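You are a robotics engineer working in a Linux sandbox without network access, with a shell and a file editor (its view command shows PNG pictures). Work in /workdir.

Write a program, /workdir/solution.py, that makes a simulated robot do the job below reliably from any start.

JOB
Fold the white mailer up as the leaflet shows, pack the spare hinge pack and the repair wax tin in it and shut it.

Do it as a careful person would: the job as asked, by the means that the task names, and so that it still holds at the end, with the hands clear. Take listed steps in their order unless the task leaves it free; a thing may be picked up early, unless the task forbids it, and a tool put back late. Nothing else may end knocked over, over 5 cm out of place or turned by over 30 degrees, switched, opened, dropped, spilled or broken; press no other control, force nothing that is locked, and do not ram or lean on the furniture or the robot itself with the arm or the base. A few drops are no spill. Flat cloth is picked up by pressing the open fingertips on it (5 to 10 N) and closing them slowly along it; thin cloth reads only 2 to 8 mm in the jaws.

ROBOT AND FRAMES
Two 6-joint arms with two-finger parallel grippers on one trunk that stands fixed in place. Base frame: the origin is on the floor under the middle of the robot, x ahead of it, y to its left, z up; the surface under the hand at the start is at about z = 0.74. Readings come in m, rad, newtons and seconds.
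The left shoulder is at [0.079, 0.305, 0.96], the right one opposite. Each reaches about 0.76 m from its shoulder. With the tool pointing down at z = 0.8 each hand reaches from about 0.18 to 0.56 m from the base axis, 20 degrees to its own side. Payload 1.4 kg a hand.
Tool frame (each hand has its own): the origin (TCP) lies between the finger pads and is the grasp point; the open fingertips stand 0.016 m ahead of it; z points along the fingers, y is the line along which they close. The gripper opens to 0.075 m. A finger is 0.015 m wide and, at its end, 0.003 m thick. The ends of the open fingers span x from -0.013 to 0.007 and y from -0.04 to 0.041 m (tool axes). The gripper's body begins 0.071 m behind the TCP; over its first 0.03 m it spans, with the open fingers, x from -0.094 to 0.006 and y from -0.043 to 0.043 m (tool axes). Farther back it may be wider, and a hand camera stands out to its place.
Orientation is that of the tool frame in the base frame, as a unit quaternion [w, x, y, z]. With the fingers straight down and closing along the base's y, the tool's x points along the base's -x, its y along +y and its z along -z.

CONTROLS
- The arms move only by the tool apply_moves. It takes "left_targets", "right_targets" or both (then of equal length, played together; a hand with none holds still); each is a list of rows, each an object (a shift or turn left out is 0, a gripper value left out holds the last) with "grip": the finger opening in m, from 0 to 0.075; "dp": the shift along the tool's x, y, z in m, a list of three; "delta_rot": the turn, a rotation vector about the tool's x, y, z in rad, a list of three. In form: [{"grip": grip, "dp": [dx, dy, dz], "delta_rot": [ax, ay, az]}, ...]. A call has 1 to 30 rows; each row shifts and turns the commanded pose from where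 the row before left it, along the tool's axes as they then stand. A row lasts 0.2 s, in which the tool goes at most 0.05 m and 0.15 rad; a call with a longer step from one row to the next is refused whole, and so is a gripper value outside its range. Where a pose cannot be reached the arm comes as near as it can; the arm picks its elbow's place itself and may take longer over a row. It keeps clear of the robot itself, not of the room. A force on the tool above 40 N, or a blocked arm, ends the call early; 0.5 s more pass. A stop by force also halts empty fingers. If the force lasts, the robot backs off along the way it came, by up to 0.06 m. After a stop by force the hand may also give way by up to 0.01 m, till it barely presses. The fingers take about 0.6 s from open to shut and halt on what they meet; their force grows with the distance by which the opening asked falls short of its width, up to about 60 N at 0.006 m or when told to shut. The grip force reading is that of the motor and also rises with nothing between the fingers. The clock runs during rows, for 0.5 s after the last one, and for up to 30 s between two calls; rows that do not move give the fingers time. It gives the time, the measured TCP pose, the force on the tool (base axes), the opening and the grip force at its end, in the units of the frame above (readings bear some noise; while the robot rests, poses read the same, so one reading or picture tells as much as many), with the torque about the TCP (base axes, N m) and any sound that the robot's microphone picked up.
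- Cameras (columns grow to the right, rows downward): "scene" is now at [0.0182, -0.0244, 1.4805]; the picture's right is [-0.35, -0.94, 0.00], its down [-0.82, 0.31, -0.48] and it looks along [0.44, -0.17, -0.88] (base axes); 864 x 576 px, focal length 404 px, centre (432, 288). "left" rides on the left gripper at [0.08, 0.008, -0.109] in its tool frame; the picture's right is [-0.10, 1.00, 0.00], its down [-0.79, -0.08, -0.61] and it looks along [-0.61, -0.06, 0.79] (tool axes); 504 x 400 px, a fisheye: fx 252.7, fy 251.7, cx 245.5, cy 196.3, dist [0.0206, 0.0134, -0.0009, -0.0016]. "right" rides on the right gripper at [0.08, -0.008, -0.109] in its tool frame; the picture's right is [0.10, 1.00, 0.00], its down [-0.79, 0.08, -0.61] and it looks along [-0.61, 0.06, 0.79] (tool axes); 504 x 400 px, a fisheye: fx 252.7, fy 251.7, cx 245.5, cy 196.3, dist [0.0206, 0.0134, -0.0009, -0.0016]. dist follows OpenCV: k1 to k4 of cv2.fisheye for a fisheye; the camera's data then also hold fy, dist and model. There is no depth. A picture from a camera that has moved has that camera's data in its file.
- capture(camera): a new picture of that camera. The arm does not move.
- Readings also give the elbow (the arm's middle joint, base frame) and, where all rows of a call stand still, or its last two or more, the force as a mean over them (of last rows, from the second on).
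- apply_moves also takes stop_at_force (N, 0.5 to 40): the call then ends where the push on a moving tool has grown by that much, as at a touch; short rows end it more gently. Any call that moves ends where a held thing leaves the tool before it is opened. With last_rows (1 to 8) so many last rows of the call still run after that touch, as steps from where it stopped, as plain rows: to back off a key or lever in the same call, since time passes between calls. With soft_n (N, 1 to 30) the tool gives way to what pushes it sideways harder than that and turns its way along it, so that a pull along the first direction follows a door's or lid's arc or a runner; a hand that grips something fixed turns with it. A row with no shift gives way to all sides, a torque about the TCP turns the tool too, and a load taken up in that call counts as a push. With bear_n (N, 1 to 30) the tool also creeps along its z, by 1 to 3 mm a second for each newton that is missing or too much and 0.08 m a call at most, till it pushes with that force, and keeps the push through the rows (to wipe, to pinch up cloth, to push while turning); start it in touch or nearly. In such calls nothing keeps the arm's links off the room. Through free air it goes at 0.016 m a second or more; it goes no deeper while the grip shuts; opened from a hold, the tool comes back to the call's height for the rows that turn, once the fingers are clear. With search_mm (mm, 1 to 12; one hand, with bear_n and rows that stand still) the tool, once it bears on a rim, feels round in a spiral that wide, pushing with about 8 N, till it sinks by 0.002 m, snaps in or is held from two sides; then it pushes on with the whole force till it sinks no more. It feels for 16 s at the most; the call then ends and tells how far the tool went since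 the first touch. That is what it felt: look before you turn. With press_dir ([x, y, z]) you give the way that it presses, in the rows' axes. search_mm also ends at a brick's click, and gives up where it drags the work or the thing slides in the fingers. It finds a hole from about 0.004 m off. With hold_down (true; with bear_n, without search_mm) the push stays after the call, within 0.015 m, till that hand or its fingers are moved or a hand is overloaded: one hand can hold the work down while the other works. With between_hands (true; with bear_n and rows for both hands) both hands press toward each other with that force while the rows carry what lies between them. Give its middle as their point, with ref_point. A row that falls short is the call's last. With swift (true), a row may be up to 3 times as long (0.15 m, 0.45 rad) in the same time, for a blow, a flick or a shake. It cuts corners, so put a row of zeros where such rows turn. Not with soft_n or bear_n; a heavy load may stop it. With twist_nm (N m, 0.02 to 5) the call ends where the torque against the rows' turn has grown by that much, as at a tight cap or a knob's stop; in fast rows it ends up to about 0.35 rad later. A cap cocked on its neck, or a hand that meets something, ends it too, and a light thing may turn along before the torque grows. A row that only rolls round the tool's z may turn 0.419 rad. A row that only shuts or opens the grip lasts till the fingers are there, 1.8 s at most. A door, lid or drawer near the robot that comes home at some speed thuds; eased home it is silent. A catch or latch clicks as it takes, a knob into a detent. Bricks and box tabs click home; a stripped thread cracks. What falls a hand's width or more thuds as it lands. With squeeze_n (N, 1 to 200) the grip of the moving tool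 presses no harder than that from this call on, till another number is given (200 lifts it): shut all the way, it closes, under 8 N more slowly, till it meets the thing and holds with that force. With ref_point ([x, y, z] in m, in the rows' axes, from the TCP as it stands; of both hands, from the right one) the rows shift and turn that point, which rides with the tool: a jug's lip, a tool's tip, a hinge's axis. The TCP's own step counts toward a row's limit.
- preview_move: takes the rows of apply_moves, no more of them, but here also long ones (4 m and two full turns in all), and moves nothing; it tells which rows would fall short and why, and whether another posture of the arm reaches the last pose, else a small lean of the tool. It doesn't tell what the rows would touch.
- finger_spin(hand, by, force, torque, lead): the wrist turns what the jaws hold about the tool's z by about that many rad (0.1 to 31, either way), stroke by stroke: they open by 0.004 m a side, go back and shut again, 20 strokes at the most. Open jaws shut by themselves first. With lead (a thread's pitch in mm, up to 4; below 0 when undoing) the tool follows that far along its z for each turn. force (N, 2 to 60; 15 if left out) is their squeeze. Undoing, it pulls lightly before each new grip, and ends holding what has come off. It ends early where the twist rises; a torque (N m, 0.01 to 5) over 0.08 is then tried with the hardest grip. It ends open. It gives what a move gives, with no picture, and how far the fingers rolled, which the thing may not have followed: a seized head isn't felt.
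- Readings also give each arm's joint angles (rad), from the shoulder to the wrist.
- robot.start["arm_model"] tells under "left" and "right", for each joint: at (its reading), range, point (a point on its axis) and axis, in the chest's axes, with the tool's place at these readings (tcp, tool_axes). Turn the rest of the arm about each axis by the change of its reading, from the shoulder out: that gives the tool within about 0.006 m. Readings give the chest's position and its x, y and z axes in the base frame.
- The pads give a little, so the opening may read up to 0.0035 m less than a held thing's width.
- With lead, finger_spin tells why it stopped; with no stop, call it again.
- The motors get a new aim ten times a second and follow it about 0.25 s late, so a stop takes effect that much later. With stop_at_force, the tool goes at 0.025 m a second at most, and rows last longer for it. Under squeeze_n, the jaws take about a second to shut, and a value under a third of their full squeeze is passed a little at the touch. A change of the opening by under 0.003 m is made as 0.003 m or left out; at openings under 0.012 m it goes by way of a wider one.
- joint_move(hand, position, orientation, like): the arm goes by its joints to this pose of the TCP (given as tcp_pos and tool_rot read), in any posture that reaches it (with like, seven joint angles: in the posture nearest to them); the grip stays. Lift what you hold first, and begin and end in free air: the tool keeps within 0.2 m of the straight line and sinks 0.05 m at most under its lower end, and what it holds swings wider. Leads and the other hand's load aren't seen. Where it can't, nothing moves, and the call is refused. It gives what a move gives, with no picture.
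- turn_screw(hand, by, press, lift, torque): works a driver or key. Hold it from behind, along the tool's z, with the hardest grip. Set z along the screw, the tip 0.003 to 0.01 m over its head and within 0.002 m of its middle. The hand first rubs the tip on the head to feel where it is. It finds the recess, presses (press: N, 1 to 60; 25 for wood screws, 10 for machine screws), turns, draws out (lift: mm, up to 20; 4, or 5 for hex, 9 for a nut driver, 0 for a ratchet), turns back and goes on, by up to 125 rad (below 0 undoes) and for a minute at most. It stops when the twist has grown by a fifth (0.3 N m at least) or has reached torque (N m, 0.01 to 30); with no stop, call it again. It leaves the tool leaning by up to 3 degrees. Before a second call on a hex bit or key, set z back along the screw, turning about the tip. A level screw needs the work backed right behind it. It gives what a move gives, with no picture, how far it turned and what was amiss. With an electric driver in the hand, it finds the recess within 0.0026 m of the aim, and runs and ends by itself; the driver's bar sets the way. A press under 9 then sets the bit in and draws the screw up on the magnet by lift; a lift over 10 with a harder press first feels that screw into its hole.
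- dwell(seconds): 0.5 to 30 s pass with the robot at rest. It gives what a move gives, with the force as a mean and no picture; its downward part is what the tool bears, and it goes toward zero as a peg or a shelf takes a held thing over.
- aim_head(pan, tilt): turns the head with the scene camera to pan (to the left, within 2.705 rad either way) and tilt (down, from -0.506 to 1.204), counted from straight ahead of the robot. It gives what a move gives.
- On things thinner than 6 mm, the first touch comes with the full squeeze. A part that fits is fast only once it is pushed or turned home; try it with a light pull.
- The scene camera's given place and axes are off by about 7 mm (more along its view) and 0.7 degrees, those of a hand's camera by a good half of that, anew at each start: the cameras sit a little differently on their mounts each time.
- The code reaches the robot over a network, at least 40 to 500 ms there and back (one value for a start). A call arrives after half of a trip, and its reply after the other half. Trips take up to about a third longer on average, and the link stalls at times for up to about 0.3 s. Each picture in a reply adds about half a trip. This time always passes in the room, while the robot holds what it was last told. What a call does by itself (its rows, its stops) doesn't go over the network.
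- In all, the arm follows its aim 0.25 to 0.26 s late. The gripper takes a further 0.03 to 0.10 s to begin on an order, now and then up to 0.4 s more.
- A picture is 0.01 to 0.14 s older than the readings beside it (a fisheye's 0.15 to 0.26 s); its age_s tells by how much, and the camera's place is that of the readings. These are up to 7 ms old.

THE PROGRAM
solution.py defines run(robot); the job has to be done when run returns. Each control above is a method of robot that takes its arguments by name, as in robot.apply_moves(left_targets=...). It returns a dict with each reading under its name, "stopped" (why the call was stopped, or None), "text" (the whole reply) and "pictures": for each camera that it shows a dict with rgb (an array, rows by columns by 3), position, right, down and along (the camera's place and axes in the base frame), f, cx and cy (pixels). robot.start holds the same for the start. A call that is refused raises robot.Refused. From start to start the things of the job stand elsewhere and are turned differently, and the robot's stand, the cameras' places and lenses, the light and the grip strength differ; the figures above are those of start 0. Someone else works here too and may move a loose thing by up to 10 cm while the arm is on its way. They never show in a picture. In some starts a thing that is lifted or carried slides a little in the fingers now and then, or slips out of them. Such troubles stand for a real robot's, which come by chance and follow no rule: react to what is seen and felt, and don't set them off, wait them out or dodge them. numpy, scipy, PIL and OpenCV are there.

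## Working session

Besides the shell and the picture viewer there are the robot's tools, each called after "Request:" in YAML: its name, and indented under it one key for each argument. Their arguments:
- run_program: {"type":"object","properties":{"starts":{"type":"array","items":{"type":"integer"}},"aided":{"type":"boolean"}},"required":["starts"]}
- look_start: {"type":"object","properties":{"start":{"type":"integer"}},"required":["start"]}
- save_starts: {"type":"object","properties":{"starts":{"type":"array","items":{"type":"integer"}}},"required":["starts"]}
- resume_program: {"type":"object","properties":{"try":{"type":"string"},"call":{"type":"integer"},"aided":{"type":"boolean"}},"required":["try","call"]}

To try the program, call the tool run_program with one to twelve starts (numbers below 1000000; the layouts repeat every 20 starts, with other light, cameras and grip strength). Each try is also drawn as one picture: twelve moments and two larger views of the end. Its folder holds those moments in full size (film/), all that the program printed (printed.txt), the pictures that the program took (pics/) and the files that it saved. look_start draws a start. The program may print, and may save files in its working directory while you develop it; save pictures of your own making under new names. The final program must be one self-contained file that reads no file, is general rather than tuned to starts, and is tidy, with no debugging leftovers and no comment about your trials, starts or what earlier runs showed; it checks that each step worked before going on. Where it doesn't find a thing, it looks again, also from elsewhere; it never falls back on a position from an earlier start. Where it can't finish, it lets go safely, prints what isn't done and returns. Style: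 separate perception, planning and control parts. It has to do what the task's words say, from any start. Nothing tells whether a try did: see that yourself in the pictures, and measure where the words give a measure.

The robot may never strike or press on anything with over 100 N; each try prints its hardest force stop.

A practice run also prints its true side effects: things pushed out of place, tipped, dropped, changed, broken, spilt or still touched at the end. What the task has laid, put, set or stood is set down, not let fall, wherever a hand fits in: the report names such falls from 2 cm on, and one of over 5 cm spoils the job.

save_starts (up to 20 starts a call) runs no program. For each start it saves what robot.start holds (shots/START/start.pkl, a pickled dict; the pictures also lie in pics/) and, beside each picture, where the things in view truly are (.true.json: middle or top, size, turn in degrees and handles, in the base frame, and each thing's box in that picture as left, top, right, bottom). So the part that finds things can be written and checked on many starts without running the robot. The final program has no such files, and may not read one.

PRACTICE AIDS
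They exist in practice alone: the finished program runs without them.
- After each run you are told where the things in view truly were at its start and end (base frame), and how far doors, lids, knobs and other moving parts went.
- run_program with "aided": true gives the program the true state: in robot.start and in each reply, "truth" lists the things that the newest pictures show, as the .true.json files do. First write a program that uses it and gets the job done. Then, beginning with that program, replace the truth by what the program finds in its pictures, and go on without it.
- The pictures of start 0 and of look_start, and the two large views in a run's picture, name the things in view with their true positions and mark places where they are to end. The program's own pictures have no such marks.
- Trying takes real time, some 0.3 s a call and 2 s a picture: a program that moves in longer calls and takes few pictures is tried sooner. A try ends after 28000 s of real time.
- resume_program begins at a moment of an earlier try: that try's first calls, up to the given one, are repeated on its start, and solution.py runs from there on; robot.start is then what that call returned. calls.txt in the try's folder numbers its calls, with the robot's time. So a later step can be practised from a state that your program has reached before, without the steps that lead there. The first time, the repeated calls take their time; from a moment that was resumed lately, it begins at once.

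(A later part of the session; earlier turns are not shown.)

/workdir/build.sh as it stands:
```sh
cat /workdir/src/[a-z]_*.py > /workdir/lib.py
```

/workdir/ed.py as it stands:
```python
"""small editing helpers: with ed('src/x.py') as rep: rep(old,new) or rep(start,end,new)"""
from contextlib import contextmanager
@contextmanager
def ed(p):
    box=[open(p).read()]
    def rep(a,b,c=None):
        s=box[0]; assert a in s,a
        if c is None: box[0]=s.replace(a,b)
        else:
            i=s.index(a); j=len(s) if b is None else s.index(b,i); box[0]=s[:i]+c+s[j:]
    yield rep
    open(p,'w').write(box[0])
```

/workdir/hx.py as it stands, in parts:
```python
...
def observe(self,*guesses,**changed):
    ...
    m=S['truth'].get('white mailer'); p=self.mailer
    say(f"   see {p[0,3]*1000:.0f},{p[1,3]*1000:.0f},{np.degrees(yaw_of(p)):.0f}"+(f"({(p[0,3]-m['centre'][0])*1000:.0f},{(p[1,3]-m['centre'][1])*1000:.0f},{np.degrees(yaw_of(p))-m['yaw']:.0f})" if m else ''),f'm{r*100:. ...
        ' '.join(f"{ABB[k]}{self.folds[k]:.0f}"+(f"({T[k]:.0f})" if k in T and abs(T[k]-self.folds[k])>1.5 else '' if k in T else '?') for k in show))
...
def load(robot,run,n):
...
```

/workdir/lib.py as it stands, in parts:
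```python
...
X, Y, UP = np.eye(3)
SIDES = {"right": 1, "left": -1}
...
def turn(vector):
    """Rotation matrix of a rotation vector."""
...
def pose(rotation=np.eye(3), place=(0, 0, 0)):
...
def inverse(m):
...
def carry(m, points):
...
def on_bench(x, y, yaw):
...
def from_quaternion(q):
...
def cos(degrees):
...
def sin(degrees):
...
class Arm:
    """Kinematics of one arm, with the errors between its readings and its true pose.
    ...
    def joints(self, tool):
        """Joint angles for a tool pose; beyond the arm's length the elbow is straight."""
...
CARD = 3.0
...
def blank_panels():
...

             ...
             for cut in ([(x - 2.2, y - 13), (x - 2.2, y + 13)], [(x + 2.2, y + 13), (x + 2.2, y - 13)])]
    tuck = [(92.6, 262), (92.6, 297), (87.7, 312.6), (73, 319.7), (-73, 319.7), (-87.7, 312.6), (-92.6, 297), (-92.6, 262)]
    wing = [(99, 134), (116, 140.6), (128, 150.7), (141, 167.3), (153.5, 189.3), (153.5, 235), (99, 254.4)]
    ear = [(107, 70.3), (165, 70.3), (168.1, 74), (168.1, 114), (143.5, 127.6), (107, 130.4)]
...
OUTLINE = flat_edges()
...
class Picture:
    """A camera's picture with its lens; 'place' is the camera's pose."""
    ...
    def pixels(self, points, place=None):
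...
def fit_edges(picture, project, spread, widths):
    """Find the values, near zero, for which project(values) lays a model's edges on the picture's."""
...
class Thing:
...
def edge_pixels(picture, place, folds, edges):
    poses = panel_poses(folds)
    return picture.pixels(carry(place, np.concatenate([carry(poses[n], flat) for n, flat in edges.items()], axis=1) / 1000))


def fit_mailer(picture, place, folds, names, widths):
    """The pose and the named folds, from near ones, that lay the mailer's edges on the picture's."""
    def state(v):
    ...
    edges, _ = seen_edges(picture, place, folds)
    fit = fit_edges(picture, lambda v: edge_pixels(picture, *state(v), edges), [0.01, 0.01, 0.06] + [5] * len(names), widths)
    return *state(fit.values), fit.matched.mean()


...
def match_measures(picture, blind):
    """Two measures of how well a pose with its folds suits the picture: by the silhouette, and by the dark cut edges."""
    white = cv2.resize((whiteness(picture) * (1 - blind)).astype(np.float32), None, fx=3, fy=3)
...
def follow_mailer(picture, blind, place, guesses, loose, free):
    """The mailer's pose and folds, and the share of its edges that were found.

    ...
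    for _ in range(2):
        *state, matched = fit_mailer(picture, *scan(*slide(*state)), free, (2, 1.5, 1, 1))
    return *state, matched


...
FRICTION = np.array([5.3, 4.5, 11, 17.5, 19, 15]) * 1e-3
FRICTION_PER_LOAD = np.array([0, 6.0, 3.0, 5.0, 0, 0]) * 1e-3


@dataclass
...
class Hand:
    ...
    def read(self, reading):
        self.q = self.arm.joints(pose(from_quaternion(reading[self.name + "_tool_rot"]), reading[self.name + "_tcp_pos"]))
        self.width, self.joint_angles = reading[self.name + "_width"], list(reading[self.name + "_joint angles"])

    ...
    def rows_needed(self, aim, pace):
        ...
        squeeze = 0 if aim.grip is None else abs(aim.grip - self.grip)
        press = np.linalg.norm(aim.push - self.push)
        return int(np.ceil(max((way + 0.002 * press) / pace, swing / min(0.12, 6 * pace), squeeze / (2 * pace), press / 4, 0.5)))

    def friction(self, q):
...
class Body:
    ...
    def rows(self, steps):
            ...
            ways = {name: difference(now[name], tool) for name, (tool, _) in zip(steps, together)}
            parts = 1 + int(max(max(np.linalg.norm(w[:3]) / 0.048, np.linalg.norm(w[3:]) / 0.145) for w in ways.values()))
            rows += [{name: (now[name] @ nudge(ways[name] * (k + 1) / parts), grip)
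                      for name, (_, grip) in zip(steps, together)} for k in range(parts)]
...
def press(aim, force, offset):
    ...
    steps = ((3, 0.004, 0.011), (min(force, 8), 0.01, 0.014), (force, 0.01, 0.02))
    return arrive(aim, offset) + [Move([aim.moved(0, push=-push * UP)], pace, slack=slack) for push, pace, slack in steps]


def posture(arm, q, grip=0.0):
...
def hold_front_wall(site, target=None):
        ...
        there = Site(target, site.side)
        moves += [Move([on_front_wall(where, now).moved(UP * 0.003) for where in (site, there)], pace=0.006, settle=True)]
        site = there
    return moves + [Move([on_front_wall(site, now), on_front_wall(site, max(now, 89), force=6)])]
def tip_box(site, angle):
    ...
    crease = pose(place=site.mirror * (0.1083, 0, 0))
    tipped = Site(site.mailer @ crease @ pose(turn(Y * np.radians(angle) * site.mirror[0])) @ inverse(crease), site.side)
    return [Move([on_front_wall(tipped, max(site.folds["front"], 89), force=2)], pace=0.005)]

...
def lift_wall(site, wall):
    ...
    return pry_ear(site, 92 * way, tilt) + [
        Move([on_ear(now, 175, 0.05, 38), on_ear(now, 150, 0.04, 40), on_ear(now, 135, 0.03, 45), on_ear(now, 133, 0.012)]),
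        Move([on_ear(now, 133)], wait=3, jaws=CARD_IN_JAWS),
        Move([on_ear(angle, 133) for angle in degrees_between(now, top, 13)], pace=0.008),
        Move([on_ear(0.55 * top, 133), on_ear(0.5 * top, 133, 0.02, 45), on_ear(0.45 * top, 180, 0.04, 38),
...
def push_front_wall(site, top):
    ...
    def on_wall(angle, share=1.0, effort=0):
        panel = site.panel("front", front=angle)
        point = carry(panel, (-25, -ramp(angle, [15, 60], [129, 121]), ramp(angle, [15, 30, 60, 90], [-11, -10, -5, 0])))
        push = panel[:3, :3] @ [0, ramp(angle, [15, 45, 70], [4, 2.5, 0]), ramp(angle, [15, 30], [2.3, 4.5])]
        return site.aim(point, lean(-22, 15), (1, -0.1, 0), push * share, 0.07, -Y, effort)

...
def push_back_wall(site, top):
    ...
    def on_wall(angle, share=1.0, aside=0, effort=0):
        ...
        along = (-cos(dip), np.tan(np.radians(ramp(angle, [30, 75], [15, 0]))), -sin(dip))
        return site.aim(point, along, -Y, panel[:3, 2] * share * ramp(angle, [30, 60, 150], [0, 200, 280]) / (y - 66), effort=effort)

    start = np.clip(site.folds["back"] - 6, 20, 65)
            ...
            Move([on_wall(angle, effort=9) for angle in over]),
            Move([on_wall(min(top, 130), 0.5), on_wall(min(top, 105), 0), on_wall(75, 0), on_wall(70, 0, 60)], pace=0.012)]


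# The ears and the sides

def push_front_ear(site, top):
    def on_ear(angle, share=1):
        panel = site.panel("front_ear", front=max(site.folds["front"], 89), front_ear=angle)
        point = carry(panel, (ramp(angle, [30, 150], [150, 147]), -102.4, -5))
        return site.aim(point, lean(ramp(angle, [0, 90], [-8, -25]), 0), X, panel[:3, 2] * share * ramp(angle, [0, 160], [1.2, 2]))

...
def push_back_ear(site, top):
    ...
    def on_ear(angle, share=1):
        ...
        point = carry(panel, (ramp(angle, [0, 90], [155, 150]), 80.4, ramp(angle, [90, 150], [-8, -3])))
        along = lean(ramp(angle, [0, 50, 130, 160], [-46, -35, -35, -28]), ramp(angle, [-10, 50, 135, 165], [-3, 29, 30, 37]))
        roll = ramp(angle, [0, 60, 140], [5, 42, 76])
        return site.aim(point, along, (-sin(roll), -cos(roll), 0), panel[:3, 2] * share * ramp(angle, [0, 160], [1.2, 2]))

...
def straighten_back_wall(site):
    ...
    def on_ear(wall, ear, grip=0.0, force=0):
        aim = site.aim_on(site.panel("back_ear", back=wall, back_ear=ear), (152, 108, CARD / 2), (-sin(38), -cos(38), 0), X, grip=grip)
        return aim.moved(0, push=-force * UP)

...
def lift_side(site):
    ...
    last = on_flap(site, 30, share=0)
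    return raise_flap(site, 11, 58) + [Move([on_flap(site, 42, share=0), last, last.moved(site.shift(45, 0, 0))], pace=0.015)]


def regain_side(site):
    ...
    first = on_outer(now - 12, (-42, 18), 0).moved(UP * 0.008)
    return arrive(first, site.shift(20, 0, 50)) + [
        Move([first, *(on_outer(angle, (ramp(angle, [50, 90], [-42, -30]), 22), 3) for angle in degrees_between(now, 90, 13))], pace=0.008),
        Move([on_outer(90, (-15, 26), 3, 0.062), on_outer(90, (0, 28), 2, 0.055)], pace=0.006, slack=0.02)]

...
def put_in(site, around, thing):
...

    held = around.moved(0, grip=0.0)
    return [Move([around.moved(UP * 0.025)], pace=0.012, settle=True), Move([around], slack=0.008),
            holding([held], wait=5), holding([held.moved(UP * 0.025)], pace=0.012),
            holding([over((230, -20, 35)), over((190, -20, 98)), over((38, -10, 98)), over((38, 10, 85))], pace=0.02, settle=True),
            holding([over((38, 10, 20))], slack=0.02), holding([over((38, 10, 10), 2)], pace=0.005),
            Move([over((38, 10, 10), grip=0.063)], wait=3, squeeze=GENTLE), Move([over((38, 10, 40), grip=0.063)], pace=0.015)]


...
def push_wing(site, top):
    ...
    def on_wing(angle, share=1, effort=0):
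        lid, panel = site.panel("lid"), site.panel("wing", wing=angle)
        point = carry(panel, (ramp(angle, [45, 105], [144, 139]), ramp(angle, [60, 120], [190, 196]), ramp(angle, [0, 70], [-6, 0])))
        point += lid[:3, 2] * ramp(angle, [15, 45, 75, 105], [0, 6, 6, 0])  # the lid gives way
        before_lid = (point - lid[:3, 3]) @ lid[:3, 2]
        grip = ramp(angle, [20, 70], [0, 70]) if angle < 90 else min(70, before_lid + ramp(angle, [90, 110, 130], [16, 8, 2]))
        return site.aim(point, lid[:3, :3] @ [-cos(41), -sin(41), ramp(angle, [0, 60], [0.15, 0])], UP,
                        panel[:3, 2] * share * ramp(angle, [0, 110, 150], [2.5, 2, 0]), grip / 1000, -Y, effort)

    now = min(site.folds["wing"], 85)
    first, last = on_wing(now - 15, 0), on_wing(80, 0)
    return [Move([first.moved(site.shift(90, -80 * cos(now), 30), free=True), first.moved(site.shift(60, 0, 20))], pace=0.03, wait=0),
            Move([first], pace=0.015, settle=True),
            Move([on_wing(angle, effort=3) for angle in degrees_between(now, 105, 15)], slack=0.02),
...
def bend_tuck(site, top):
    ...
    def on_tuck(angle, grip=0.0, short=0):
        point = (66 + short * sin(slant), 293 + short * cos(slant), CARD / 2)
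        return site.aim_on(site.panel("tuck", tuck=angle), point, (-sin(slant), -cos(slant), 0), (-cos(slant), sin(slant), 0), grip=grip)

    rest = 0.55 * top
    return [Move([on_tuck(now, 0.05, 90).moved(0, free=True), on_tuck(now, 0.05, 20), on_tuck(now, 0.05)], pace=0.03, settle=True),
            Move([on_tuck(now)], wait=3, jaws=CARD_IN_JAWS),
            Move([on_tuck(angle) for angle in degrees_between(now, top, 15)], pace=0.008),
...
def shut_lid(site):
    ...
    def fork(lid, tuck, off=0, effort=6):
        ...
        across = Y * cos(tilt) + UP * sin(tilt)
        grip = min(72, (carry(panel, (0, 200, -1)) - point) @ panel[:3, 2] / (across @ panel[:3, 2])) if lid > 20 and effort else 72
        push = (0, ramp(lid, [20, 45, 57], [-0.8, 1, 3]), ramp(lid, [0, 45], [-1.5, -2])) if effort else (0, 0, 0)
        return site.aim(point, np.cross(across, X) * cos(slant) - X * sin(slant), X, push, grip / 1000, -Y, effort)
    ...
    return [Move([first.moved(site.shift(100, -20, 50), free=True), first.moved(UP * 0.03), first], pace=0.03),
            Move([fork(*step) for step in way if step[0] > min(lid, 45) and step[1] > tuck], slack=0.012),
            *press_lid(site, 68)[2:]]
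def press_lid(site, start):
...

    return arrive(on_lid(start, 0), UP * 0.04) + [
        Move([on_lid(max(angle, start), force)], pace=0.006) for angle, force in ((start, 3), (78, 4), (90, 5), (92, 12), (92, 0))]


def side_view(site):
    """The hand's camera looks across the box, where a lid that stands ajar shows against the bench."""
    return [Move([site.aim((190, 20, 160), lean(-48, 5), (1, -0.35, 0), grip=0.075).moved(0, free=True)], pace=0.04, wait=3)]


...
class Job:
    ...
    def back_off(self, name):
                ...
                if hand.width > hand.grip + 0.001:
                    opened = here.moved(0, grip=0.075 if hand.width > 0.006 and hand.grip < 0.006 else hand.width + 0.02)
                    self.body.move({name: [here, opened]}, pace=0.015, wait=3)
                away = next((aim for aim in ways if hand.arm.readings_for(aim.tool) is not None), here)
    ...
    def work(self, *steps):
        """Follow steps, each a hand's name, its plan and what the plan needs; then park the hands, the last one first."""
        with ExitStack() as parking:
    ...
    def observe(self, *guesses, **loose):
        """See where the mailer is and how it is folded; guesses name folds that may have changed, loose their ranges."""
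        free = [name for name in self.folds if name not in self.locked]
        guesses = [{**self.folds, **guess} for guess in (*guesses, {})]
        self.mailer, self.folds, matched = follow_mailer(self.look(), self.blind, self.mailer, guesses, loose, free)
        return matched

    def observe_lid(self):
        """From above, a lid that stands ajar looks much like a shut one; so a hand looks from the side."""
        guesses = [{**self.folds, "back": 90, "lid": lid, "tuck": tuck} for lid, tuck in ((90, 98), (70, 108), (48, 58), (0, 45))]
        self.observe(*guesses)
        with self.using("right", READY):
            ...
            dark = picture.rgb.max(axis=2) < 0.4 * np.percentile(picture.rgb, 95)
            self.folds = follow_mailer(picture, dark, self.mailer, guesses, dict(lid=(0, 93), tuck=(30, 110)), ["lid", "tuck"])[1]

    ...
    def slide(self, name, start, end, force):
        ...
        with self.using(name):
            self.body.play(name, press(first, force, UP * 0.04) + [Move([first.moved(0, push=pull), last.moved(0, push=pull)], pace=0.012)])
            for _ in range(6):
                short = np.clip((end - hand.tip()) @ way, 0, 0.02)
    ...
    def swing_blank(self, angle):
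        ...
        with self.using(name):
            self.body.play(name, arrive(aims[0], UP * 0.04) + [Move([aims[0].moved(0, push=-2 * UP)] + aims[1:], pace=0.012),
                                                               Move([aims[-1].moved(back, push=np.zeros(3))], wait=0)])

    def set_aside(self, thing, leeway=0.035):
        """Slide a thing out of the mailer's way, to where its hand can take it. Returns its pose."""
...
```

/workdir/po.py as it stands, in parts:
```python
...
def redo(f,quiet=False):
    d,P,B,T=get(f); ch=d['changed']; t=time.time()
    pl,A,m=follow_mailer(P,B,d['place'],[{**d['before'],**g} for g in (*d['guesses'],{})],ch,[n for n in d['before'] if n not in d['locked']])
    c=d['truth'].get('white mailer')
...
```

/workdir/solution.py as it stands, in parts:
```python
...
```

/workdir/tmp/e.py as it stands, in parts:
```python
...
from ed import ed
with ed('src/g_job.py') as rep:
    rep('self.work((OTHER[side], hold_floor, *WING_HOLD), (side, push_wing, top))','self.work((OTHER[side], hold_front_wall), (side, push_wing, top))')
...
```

```bash
cd /workdir; python - <<'E'
from ed import ed
with ed('src/c_mailer.py') as rep:
    rep('''    tuck = [(92.6, 262), (92.6, 297), (87.7, 312.6), (73, 319.7), (-73, 319.7), (-87.7, 312.6), (-92.6, 297), (-92.6, 262)]
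''','''    tuck = [(92.6, 262), (92.6, 297), (87.7, 312.6), (73, 319.7)]
    tuck += [(-x, y) for x, y in tuck[::-1]]
''')
with ed('src/d_watch.py') as rep:
    rep('''    return picture.pixels(carry(place, np.concatenate([carry(poses[n], flat) for n, flat in edges.items()], axis=1) / 1000))
''','''    folded = np.concatenate([carry(poses[name], flat) for name, flat in edges.items()], axis=1)
    return picture.pixels(carry(place, folded / 1000))
''')
    rep('''    fit = fit_edges(picture, lambda v: edge_pixels(picture, *state(v), edges), [0.01, 0.01, 0.06] + [5] * len(names), widths)
    return *state(fit.values), fit.matched.mean()
''','''    spread = [0.01, 0.01, 0.06] + [5] * len(names)
    return state(fit_edges(picture, lambda v: edge_pixels(picture, *state(v), edges), spread, widths).values)
''')
    rep('''"""Two measures of how well a pose with its folds suits the picture: by the silhouette, and by the dark cut edges."""''',
        '''"""Two measures of how well a pose with its folds suits the picture: by silhouette, and by dark cut edges."""''')
    rep('''"""The mailer's pose and folds, and the share of its edges that were found.''','''"""The mailer's pose and folds.''')
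    rep('''        *state, matched = fit_mailer(picture, *scan(*slide(*state)), free, (2, 1.5, 1, 1))
    return *state, matched
''','''        state = fit_mailer(picture, *scan(*slide(*state)), free, (2, 1.5, 1, 1))
    return state
''')
with ed('src/e_control.py') as rep:
    rep('''        self.q = self.arm.joints(pose(from_quaternion(reading[self.name + "_tool_rot"]), reading[self.name + "_tcp_pos"]))
''','''        rotation = from_quaternion(reading[self.name + "_tool_rot"])
        self.q = self.arm.joints(pose(rotation, reading[self.name + "_tcp_pos"]))
''')
    rep('''        press = np.linalg.norm(aim.push - self.push)
        return int(np.ceil(max((way + 0.002 * press) / pace, swing / min(0.12, 6 * pace), squeeze / (2 * pace), press / 4, 0.5)))
''','''        push = np.linalg.norm(aim.push - self.push)
        rows = max((way + 0.002 * push) / pace, swing / min(0.12, 6 * pace), squeeze / (2 * pace), push / 4, 0.5)
        return int(np.ceil(rows))
''')
    rep('''            parts = 1 + int(max(max(np.linalg.norm(w[:3]) / 0.048, np.linalg.norm(w[3:]) / 0.145) for w in ways.values()))
''','''            lengths = [np.linalg.norm(way.reshape(2, 3), axis=1) / LONGEST_ROW for way in ways.values()]
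            parts = 1 + int(np.max(lengths))
''')
    rep('''FRICTION_PER_LOAD = np.array([0, 6.0, 3.0, 5.0, 0, 0]) * 1e-3
''','''FRICTION_PER_LOAD = np.array([0, 6.0, 3.0, 5.0, 0, 0]) * 1e-3
LONGEST_ROW = (0.048, 0.145)
''')
with ed('src/f_planning.py') as rep:
    rep('''    return arrive(aim, offset) + [Move([aim.moved(0, push=-push * UP)], pace, slack=slack) for push, pace, slack in steps]
''','''    return arrive(aim, offset) + [
        Move([aim.moved(0, push=-push * UP)], pace, slack=slack) for push, pace, slack in steps]
''')
with ed('src/f_plans.py') as rep:
    rep('''        moves += [Move([on_front_wall(where, now).moved(UP * 0.003) for where in (site, there)], pace=0.006, settle=True)]
''','''        lifted = [on_front_wall(where, now).moved(UP * 0.003) for where in (site, there)]
        moves += [Move(lifted, pace=0.006, settle=True)]
''')
    rep('''    tipped = Site(site.mailer @ crease @ pose(turn(Y * np.radians(angle) * site.mirror[0])) @ inverse(crease), site.side)
''','''    tipping = crease @ pose(turn(Y * np.radians(angle) * site.mirror[0])) @ inverse(crease)
    tipped = Site(site.mailer @ tipping, site.side)
''')
    rep('''        Move([on_ear(now, 175, 0.05, 38), on_ear(now, 150, 0.04, 40), on_ear(now, 135, 0.03, 45), on_ear(now, 133, 0.012)]),
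''','''        Move([on_ear(now, 175, 0.05, 38), on_ear(now, 150, 0.04, 40), on_ear(now, 135, 0.03, 45),
              on_ear(now, 133, 0.012)]),
''')
    rep('''        point = carry(panel, (-25, -ramp(angle, [15, 60], [129, 121]), ramp(angle, [15, 30, 60, 90], [-11, -10, -5, 0])))
''','''        point = carry(panel, (-25, -ramp(angle, [15, 60], [129, 121]),
                              ramp(angle, [15, 30, 60, 90], [-11, -10, -5, 0])))
''')
    rep('''        return site.aim(point, along, -Y, panel[:3, 2] * share * ramp(angle, [30, 60, 150], [0, 200, 280]) / (y - 66), effort=effort)
''','''        torque = share * ramp(angle, [30, 60, 150], [0, 200, 280])
        return site.aim(point, along, -Y, panel[:3, 2] * torque / (y - 66), effort=effort)
''')
    rep('''            Move([on_wall(min(top, 130), 0.5), on_wall(min(top, 105), 0), on_wall(75, 0), on_wall(70, 0, 60)], pace=0.012)]
''','''            Move([on_wall(130, 0.5), on_wall(105, 0), on_wall(75, 0), on_wall(70, 0, 60)], pace=0.012)]
''')
    rep('''# The ears and the sides

''','''# The ears and the sides

def ear_push(panel, angle):
    return panel[:3, 2] * ramp(angle, [0, 160], [1.2, 2])


''')
    rep('''X, panel[:3, 2] * share * ramp(angle, [0, 160], [1.2, 2]))''','''X, share * ear_push(panel, angle))''')
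    rep('''0), panel[:3, 2] * share * ramp(angle, [0, 160], [1.2, 2]))''','''0), share * ear_push(panel, angle))''')
    rep('''        along = lean(ramp(angle, [0, 50, 130, 160], [-46, -35, -35, -28]), ramp(angle, [-10, 50, 135, 165], [-3, 29, 30, 37]))
''','''        along = lean(ramp(angle, [0, 50, 130, 160], [-46, -35, -35, -28]),
                     ramp(angle, [-10, 50, 135, 165], [-3, 29, 30, 37]))
''')
    rep('''        aim = site.aim_on(site.panel("back_ear", back=wall, back_ear=ear), (152, 108, CARD / 2), (-sin(38), -cos(38), 0), X, grip=grip)
''','''        panel = site.panel("back_ear", back=wall, back_ear=ear)
        aim = site.aim_on(panel, (152, 108, CARD / 2), (-sin(38), -cos(38), 0), X, grip=grip)
''')
    rep('''    return raise_flap(site, 11, 58) + [Move([on_flap(site, 42, share=0), last, last.moved(site.shift(45, 0, 0))], pace=0.015)]
''','''    return raise_flap(site, 11, 58) + [
        Move([on_flap(site, 42, share=0), last, last.moved(site.shift(45, 0, 0))], pace=0.015)]
''')
    rep('''    return arrive(first, site.shift(20, 0, 50)) + [
        Move([first, *(on_outer(angle, (ramp(angle, [50, 90], [-42, -30]), 22), 3) for angle in degrees_between(now, 90, 13))], pace=0.008),
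''','''    rising = [on_outer(angle, (ramp(angle, [50, 90], [-42, -30]), 22), 3) for angle in degrees_between(now, 90, 13)]
    return arrive(first, site.shift(20, 0, 50)) + [
        Move([first, *rising], pace=0.008),
''')
    rep('''    held = around.moved(0, grip=0.0)
''','''    held = around.moved(0, grip=0.0)
    way = [over(point) for point in ((230, -20, 35), (190, -20, 98), (38, -10, 98), (38, 10, 85))]
''')
    rep('''            holding([over((230, -20, 35)), over((190, -20, 98)), over((38, -10, 98)), over((38, 10, 85))], pace=0.02, settle=True),
''','''            holding(way, pace=0.02, settle=True),
''')
    rep('''wait=3, squeeze=GENTLE), Move([over((38, 10, 40), grip=0.063)], pace=0.015)]''','''wait=3, squeeze=GENTLE),
            Move([over((38, 10, 40), grip=0.063)], pace=0.015)]''')
    rep('''ramp(angle, [60, 120], [190, 196]), ramp(angle, [0, 70], [-6, 0])))''','''ramp(angle, [60, 120], [190, 196]),
                              ramp(angle, [0, 70], [-6, 0])))''')
    rep('''        before_lid = (point - lid[:3, 3]) @ lid[:3, 2]
        grip = ramp(angle, [20, 70], [0, 70]) if angle < 90 else min(70, before_lid + ramp(angle, [90, 110, 130], [16, 8, 2]))
''','''        grip = ramp(angle, [20, 70], [0, 70])
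        if angle >= 90:
            grip = min(grip, (point - lid[:3, 3]) @ lid[:3, 2] + ramp(angle, [90, 110, 130], [16, 8, 2]))
''')
    rep('''    return [Move([first.moved(site.shift(90, -80 * cos(now), 30), free=True), first.moved(site.shift(60, 0, 20))], pace=0.03, wait=0),
''','''    outside = first.moved(site.shift(90, -80 * cos(now), 30), free=True)
    return [Move([outside, first.moved(site.shift(60, 0, 20))], pace=0.03, wait=0),
''')
    rep('''        return site.aim_on(site.panel("tuck", tuck=angle), point, (-sin(slant), -cos(slant), 0), (-cos(slant), sin(slant), 0), grip=grip)
''','''        along, camera = (-sin(slant), -cos(slant), 0), (-cos(slant), sin(slant), 0)
        return site.aim_on(site.panel("tuck", tuck=angle), point, along, camera, grip=grip)
''')
    rep('''    rest = 0.55 * top
    return [Move([on_tuck(now, 0.05, 90).moved(0, free=True), on_tuck(now, 0.05, 20), on_tuck(now, 0.05)], pace=0.03, settle=True),
''','''    outside, rest = on_tuck(now, 0.05, 90).moved(0, free=True), 0.55 * top
    return [Move([outside, on_tuck(now, 0.05, 20), on_tuck(now, 0.05)], pace=0.03, settle=True),
''')
    rep('''        grip = min(72, (carry(panel, (0, 200, -1)) - point) @ panel[:3, 2] / (across @ panel[:3, 2])) if lid > 20 and effort else 72
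''','''        grip = 72
        if lid > 20 and effort:
            grip = min(grip, (carry(panel, (0, 200, -1)) - point) @ panel[:3, 2] / (across @ panel[:3, 2]))
''')
    rep('''    return arrive(on_lid(start, 0), UP * 0.04) + [
        Move([on_lid(max(angle, start), force)], pace=0.006) for angle, force in ((start, 3), (78, 4), (90, 5), (92, 12), (92, 0))]
''','''    steps = ((start, 3), (78, 4), (90, 5), (92, 12), (92, 0))
    return arrive(on_lid(start, 0), UP * 0.04) + [
        Move([on_lid(max(angle, start), force)], pace=0.006) for angle, force in steps]
''')
    rep('''    return [Move([site.aim((190, 20, 160), lean(-48, 5), (1, -0.35, 0), grip=0.075).moved(0, free=True)], pace=0.04, wait=3)]
''','''    aim = site.aim((190, 20, 160), lean(-48, 5), (1, -0.35, 0), grip=0.075)
    return [Move([aim.moved(0, free=True)], pace=0.04, wait=3)]
''')
with ed('src/g_job.py') as rep:
    rep('''                    opened = here.moved(0, grip=0.075 if hand.width > 0.006 and hand.grip < 0.006 else hand.width + 0.02)
''','''                    pinching_much = hand.grip < 0.006 < hand.width
                    opened = here.moved(0, grip=0.075 if pinching_much else hand.width + 0.02)
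''')
    rep('''"""Follow steps, each a hand's name, its plan and what the plan needs; then park the hands, the last one first."""''',
        '''"""Follow steps, each a hand's name, its plan and what the plan needs; then park the hands, the last first."""''')
    rep('''"""See where the mailer is and how it is folded; guesses name folds that may have changed, loose their ranges."""''',
        '''"""See where the mailer is and how it is folded; guesses are likely new folds, loose gives their ranges."""''')
    rep('''        self.mailer, self.folds, matched = follow_mailer(self.look(), self.blind, self.mailer, guesses, loose, free)
        return matched
''','''        self.mailer, self.folds = follow_mailer(self.look(), self.blind, self.mailer, guesses, loose, free)
''')
    rep('''        guesses = [{**self.folds, "back": 90, "lid": lid, "tuck": tuck} for lid, tuck in ((90, 98), (70, 108), (48, 58), (0, 45))]
''','''        shapes, loose = ((90, 98), (70, 108), (48, 58), (0, 45)), {"lid": (0, 93), "tuck": (30, 110)}
        guesses = [{**self.folds, "back": 90, "lid": lid, "tuck": tuck} for lid, tuck in shapes]
''')
    rep('''guesses, dict(lid=(0, 93), tuck=(30, 110)), ["lid", "tuck"])[1]''','''guesses, loose, list(loose))[1]''')
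    rep('''            self.body.play(name, press(first, force, UP * 0.04) + [Move([first.moved(0, push=pull), last.moved(0, push=pull)], pace=0.012)])
''','''            self.body.play(name, press(first, force, UP * 0.04))
            self.body.play(name, [Move([first.moved(0, push=pull), last.moved(0, push=pull)], pace=0.012)])
''')
    rep('''            self.body.play(name, arrive(aims[0], UP * 0.04) + [Move([aims[0].moved(0, push=-2 * UP)] + aims[1:], pace=0.012),
                                                               Move([aims[-1].moved(back, push=np.zeros(3))], wait=0)])
''','''            self.body.play(name, arrive(aims[0], UP * 0.04) + [
                Move([aims[0].moved(0, push=-2 * UP)] + aims[1:], pace=0.012),
                Move([aims[-1].moved(back, push=np.zeros(3))], wait=0)])
''')
with ed('hx.py') as rep:
    rep("f'm{r*100:.0f}',","'m0',")
with ed('po.py') as rep:
    rep("pl,A,m=follow_mailer(","m=0; pl,A=follow_mailer(")
E
sh build.sh; grep -n '.\{121,\}' lib.py
cat > tmp/same.py <<'E'
import sys,importlib.util,pickle,numpy as np
def mod(p):
    s=importlib.util.spec_from_file_location(p.replace('/','_')[:-3],p); m=importlib.util.module_from_spec(s); sys.modules[s.name]=m; s.loader.exec_module(m); return m
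def flat(L):
    out={}
    for side in L.SIDES:
        f=dict.fromkeys(L.PANELS,0.0); f.update(front=88,back=84,right_outer=8,left_outer=50,left_top=55,left_inner=50,tuck=40)
        s=L.Site(L.BOX_PLACE,side,f)
        for n,a in dict(hold_floor=(),leave_floor=(),hold_side_wall=(),hold_front_wall=(L.WALL_PLACES['back'],),tip_box=(7,),lift_wall=('back',),push_front_wall=(154,),push_back_wall=(154,),push_front_ear=(168,),push_back_ear=(168,),straighten_back_wall=(),lift_side=(),roll_side=(),pinch_side=(),lock_side=(),seat_side=(),put_aside=(),push_wing=(170,),bend_tuck=(83,),shut_lid=(),press_lid=(70,),side_view=(),put_in=(L.grasp(L.Arm(side),L.on_bench(.4,.4,1),L.PACK),L.PACK)).items():
            out[side,n]=np.concatenate([np.r_[x.point,x.rotation.ravel(),x.at,x.push,-1 if x.grip is None else x.grip,x.free,x.effort,m.pace,m.wait,m.settle,m.squeeze,m.carrying,m.jaws,min(m.slack,9)] for m in getattr(L,n)(s,*a) for x in m.aims])
    out['outline']=L.OUTLINE.ravel()
    d=pickle.load(open('runs/087_start31/o0440.pkl','rb')); P=L.Picture(d); P.place=d['head']; B=np.unpackbits(d['blind']).reshape(P.blue.shape)
    r=L.follow_mailer(P,B,d['place'],[d['before']],d['changed'],[n for n in d['before'] if n not in d['locked']]); out['follow']=np.r_[r[0].ravel(),list(r[1].values())]
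    class R: start={f'{h}_{k}':v for h,s in L.SIDES.items() for k,v in (('tool_rot',[0,0,1,0]),('tcp_pos',[.3,-.3*s,.95]),('width',0),('joint angles',[]))}
    b=L.Body(R); h=b.hands['left']; aim=L.posture(h.arm,L.LOOKOUTS[1]); out['n']=np.array([h.rows_needed(aim,.01)])
    out['rows']=np.array([r['left'][0] for r in b.rows({'left':h.commands(aim,3)})]).ravel()
    return out
a,b=flat(mod(sys.argv[1])),flat(mod('lib.py'))
print(len(a),'differ:',[k for k in a if a[k].shape!=b[k].shape or np.abs(a[k]-b[k]).max()>1e-9])
E
python tmp/same.py tmp/lib_087.py; grep -n "#" lib.py | grep -v -- "-----"
```

```text
50 differ: []
326:        # White card stands out best from wood and from its own brown cut edges in blue.
500:    # A label may cut the colour into pieces.
1038:# Holding the mailer down
1094:# The front and back walls
1188:# The ears and the sides
1327:# Packing
1366:# The lid
1374:        point += lid[:3, 2] * ramp(angle, [15, 45, 75, 105], [0, 6, 6, 0])  # the lid gives way
1456:    # Coming and going
1518:    # Looking
1591:    # Making room
1656:    # Folding
1743:    # Packing
1780:    # Shutting
```

```bash
cd /workdir; python - <<'E'
from ed import ed
with ed('src/f_plans.py') as rep:
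    rep("step[0] > min(lid, 45) and step[1] > tuck]","step[0] > min(lid, 45) and step[1] > min(tuck, 105)]")
E
sh build.sh; cp lib.py solution.py; python -c "import solution"; grep -c "" solution.py; grep -n "open(\|import" solution.py
```

```text
1841
6:import re
7:from contextlib import ExitStack, contextmanager
8:from dataclasses import dataclass, field, replace
9:from functools import partial
11:import cv2
12:import numpy as np
13:from scipy.ndimage import gaussian_filter, map_coordinates
```

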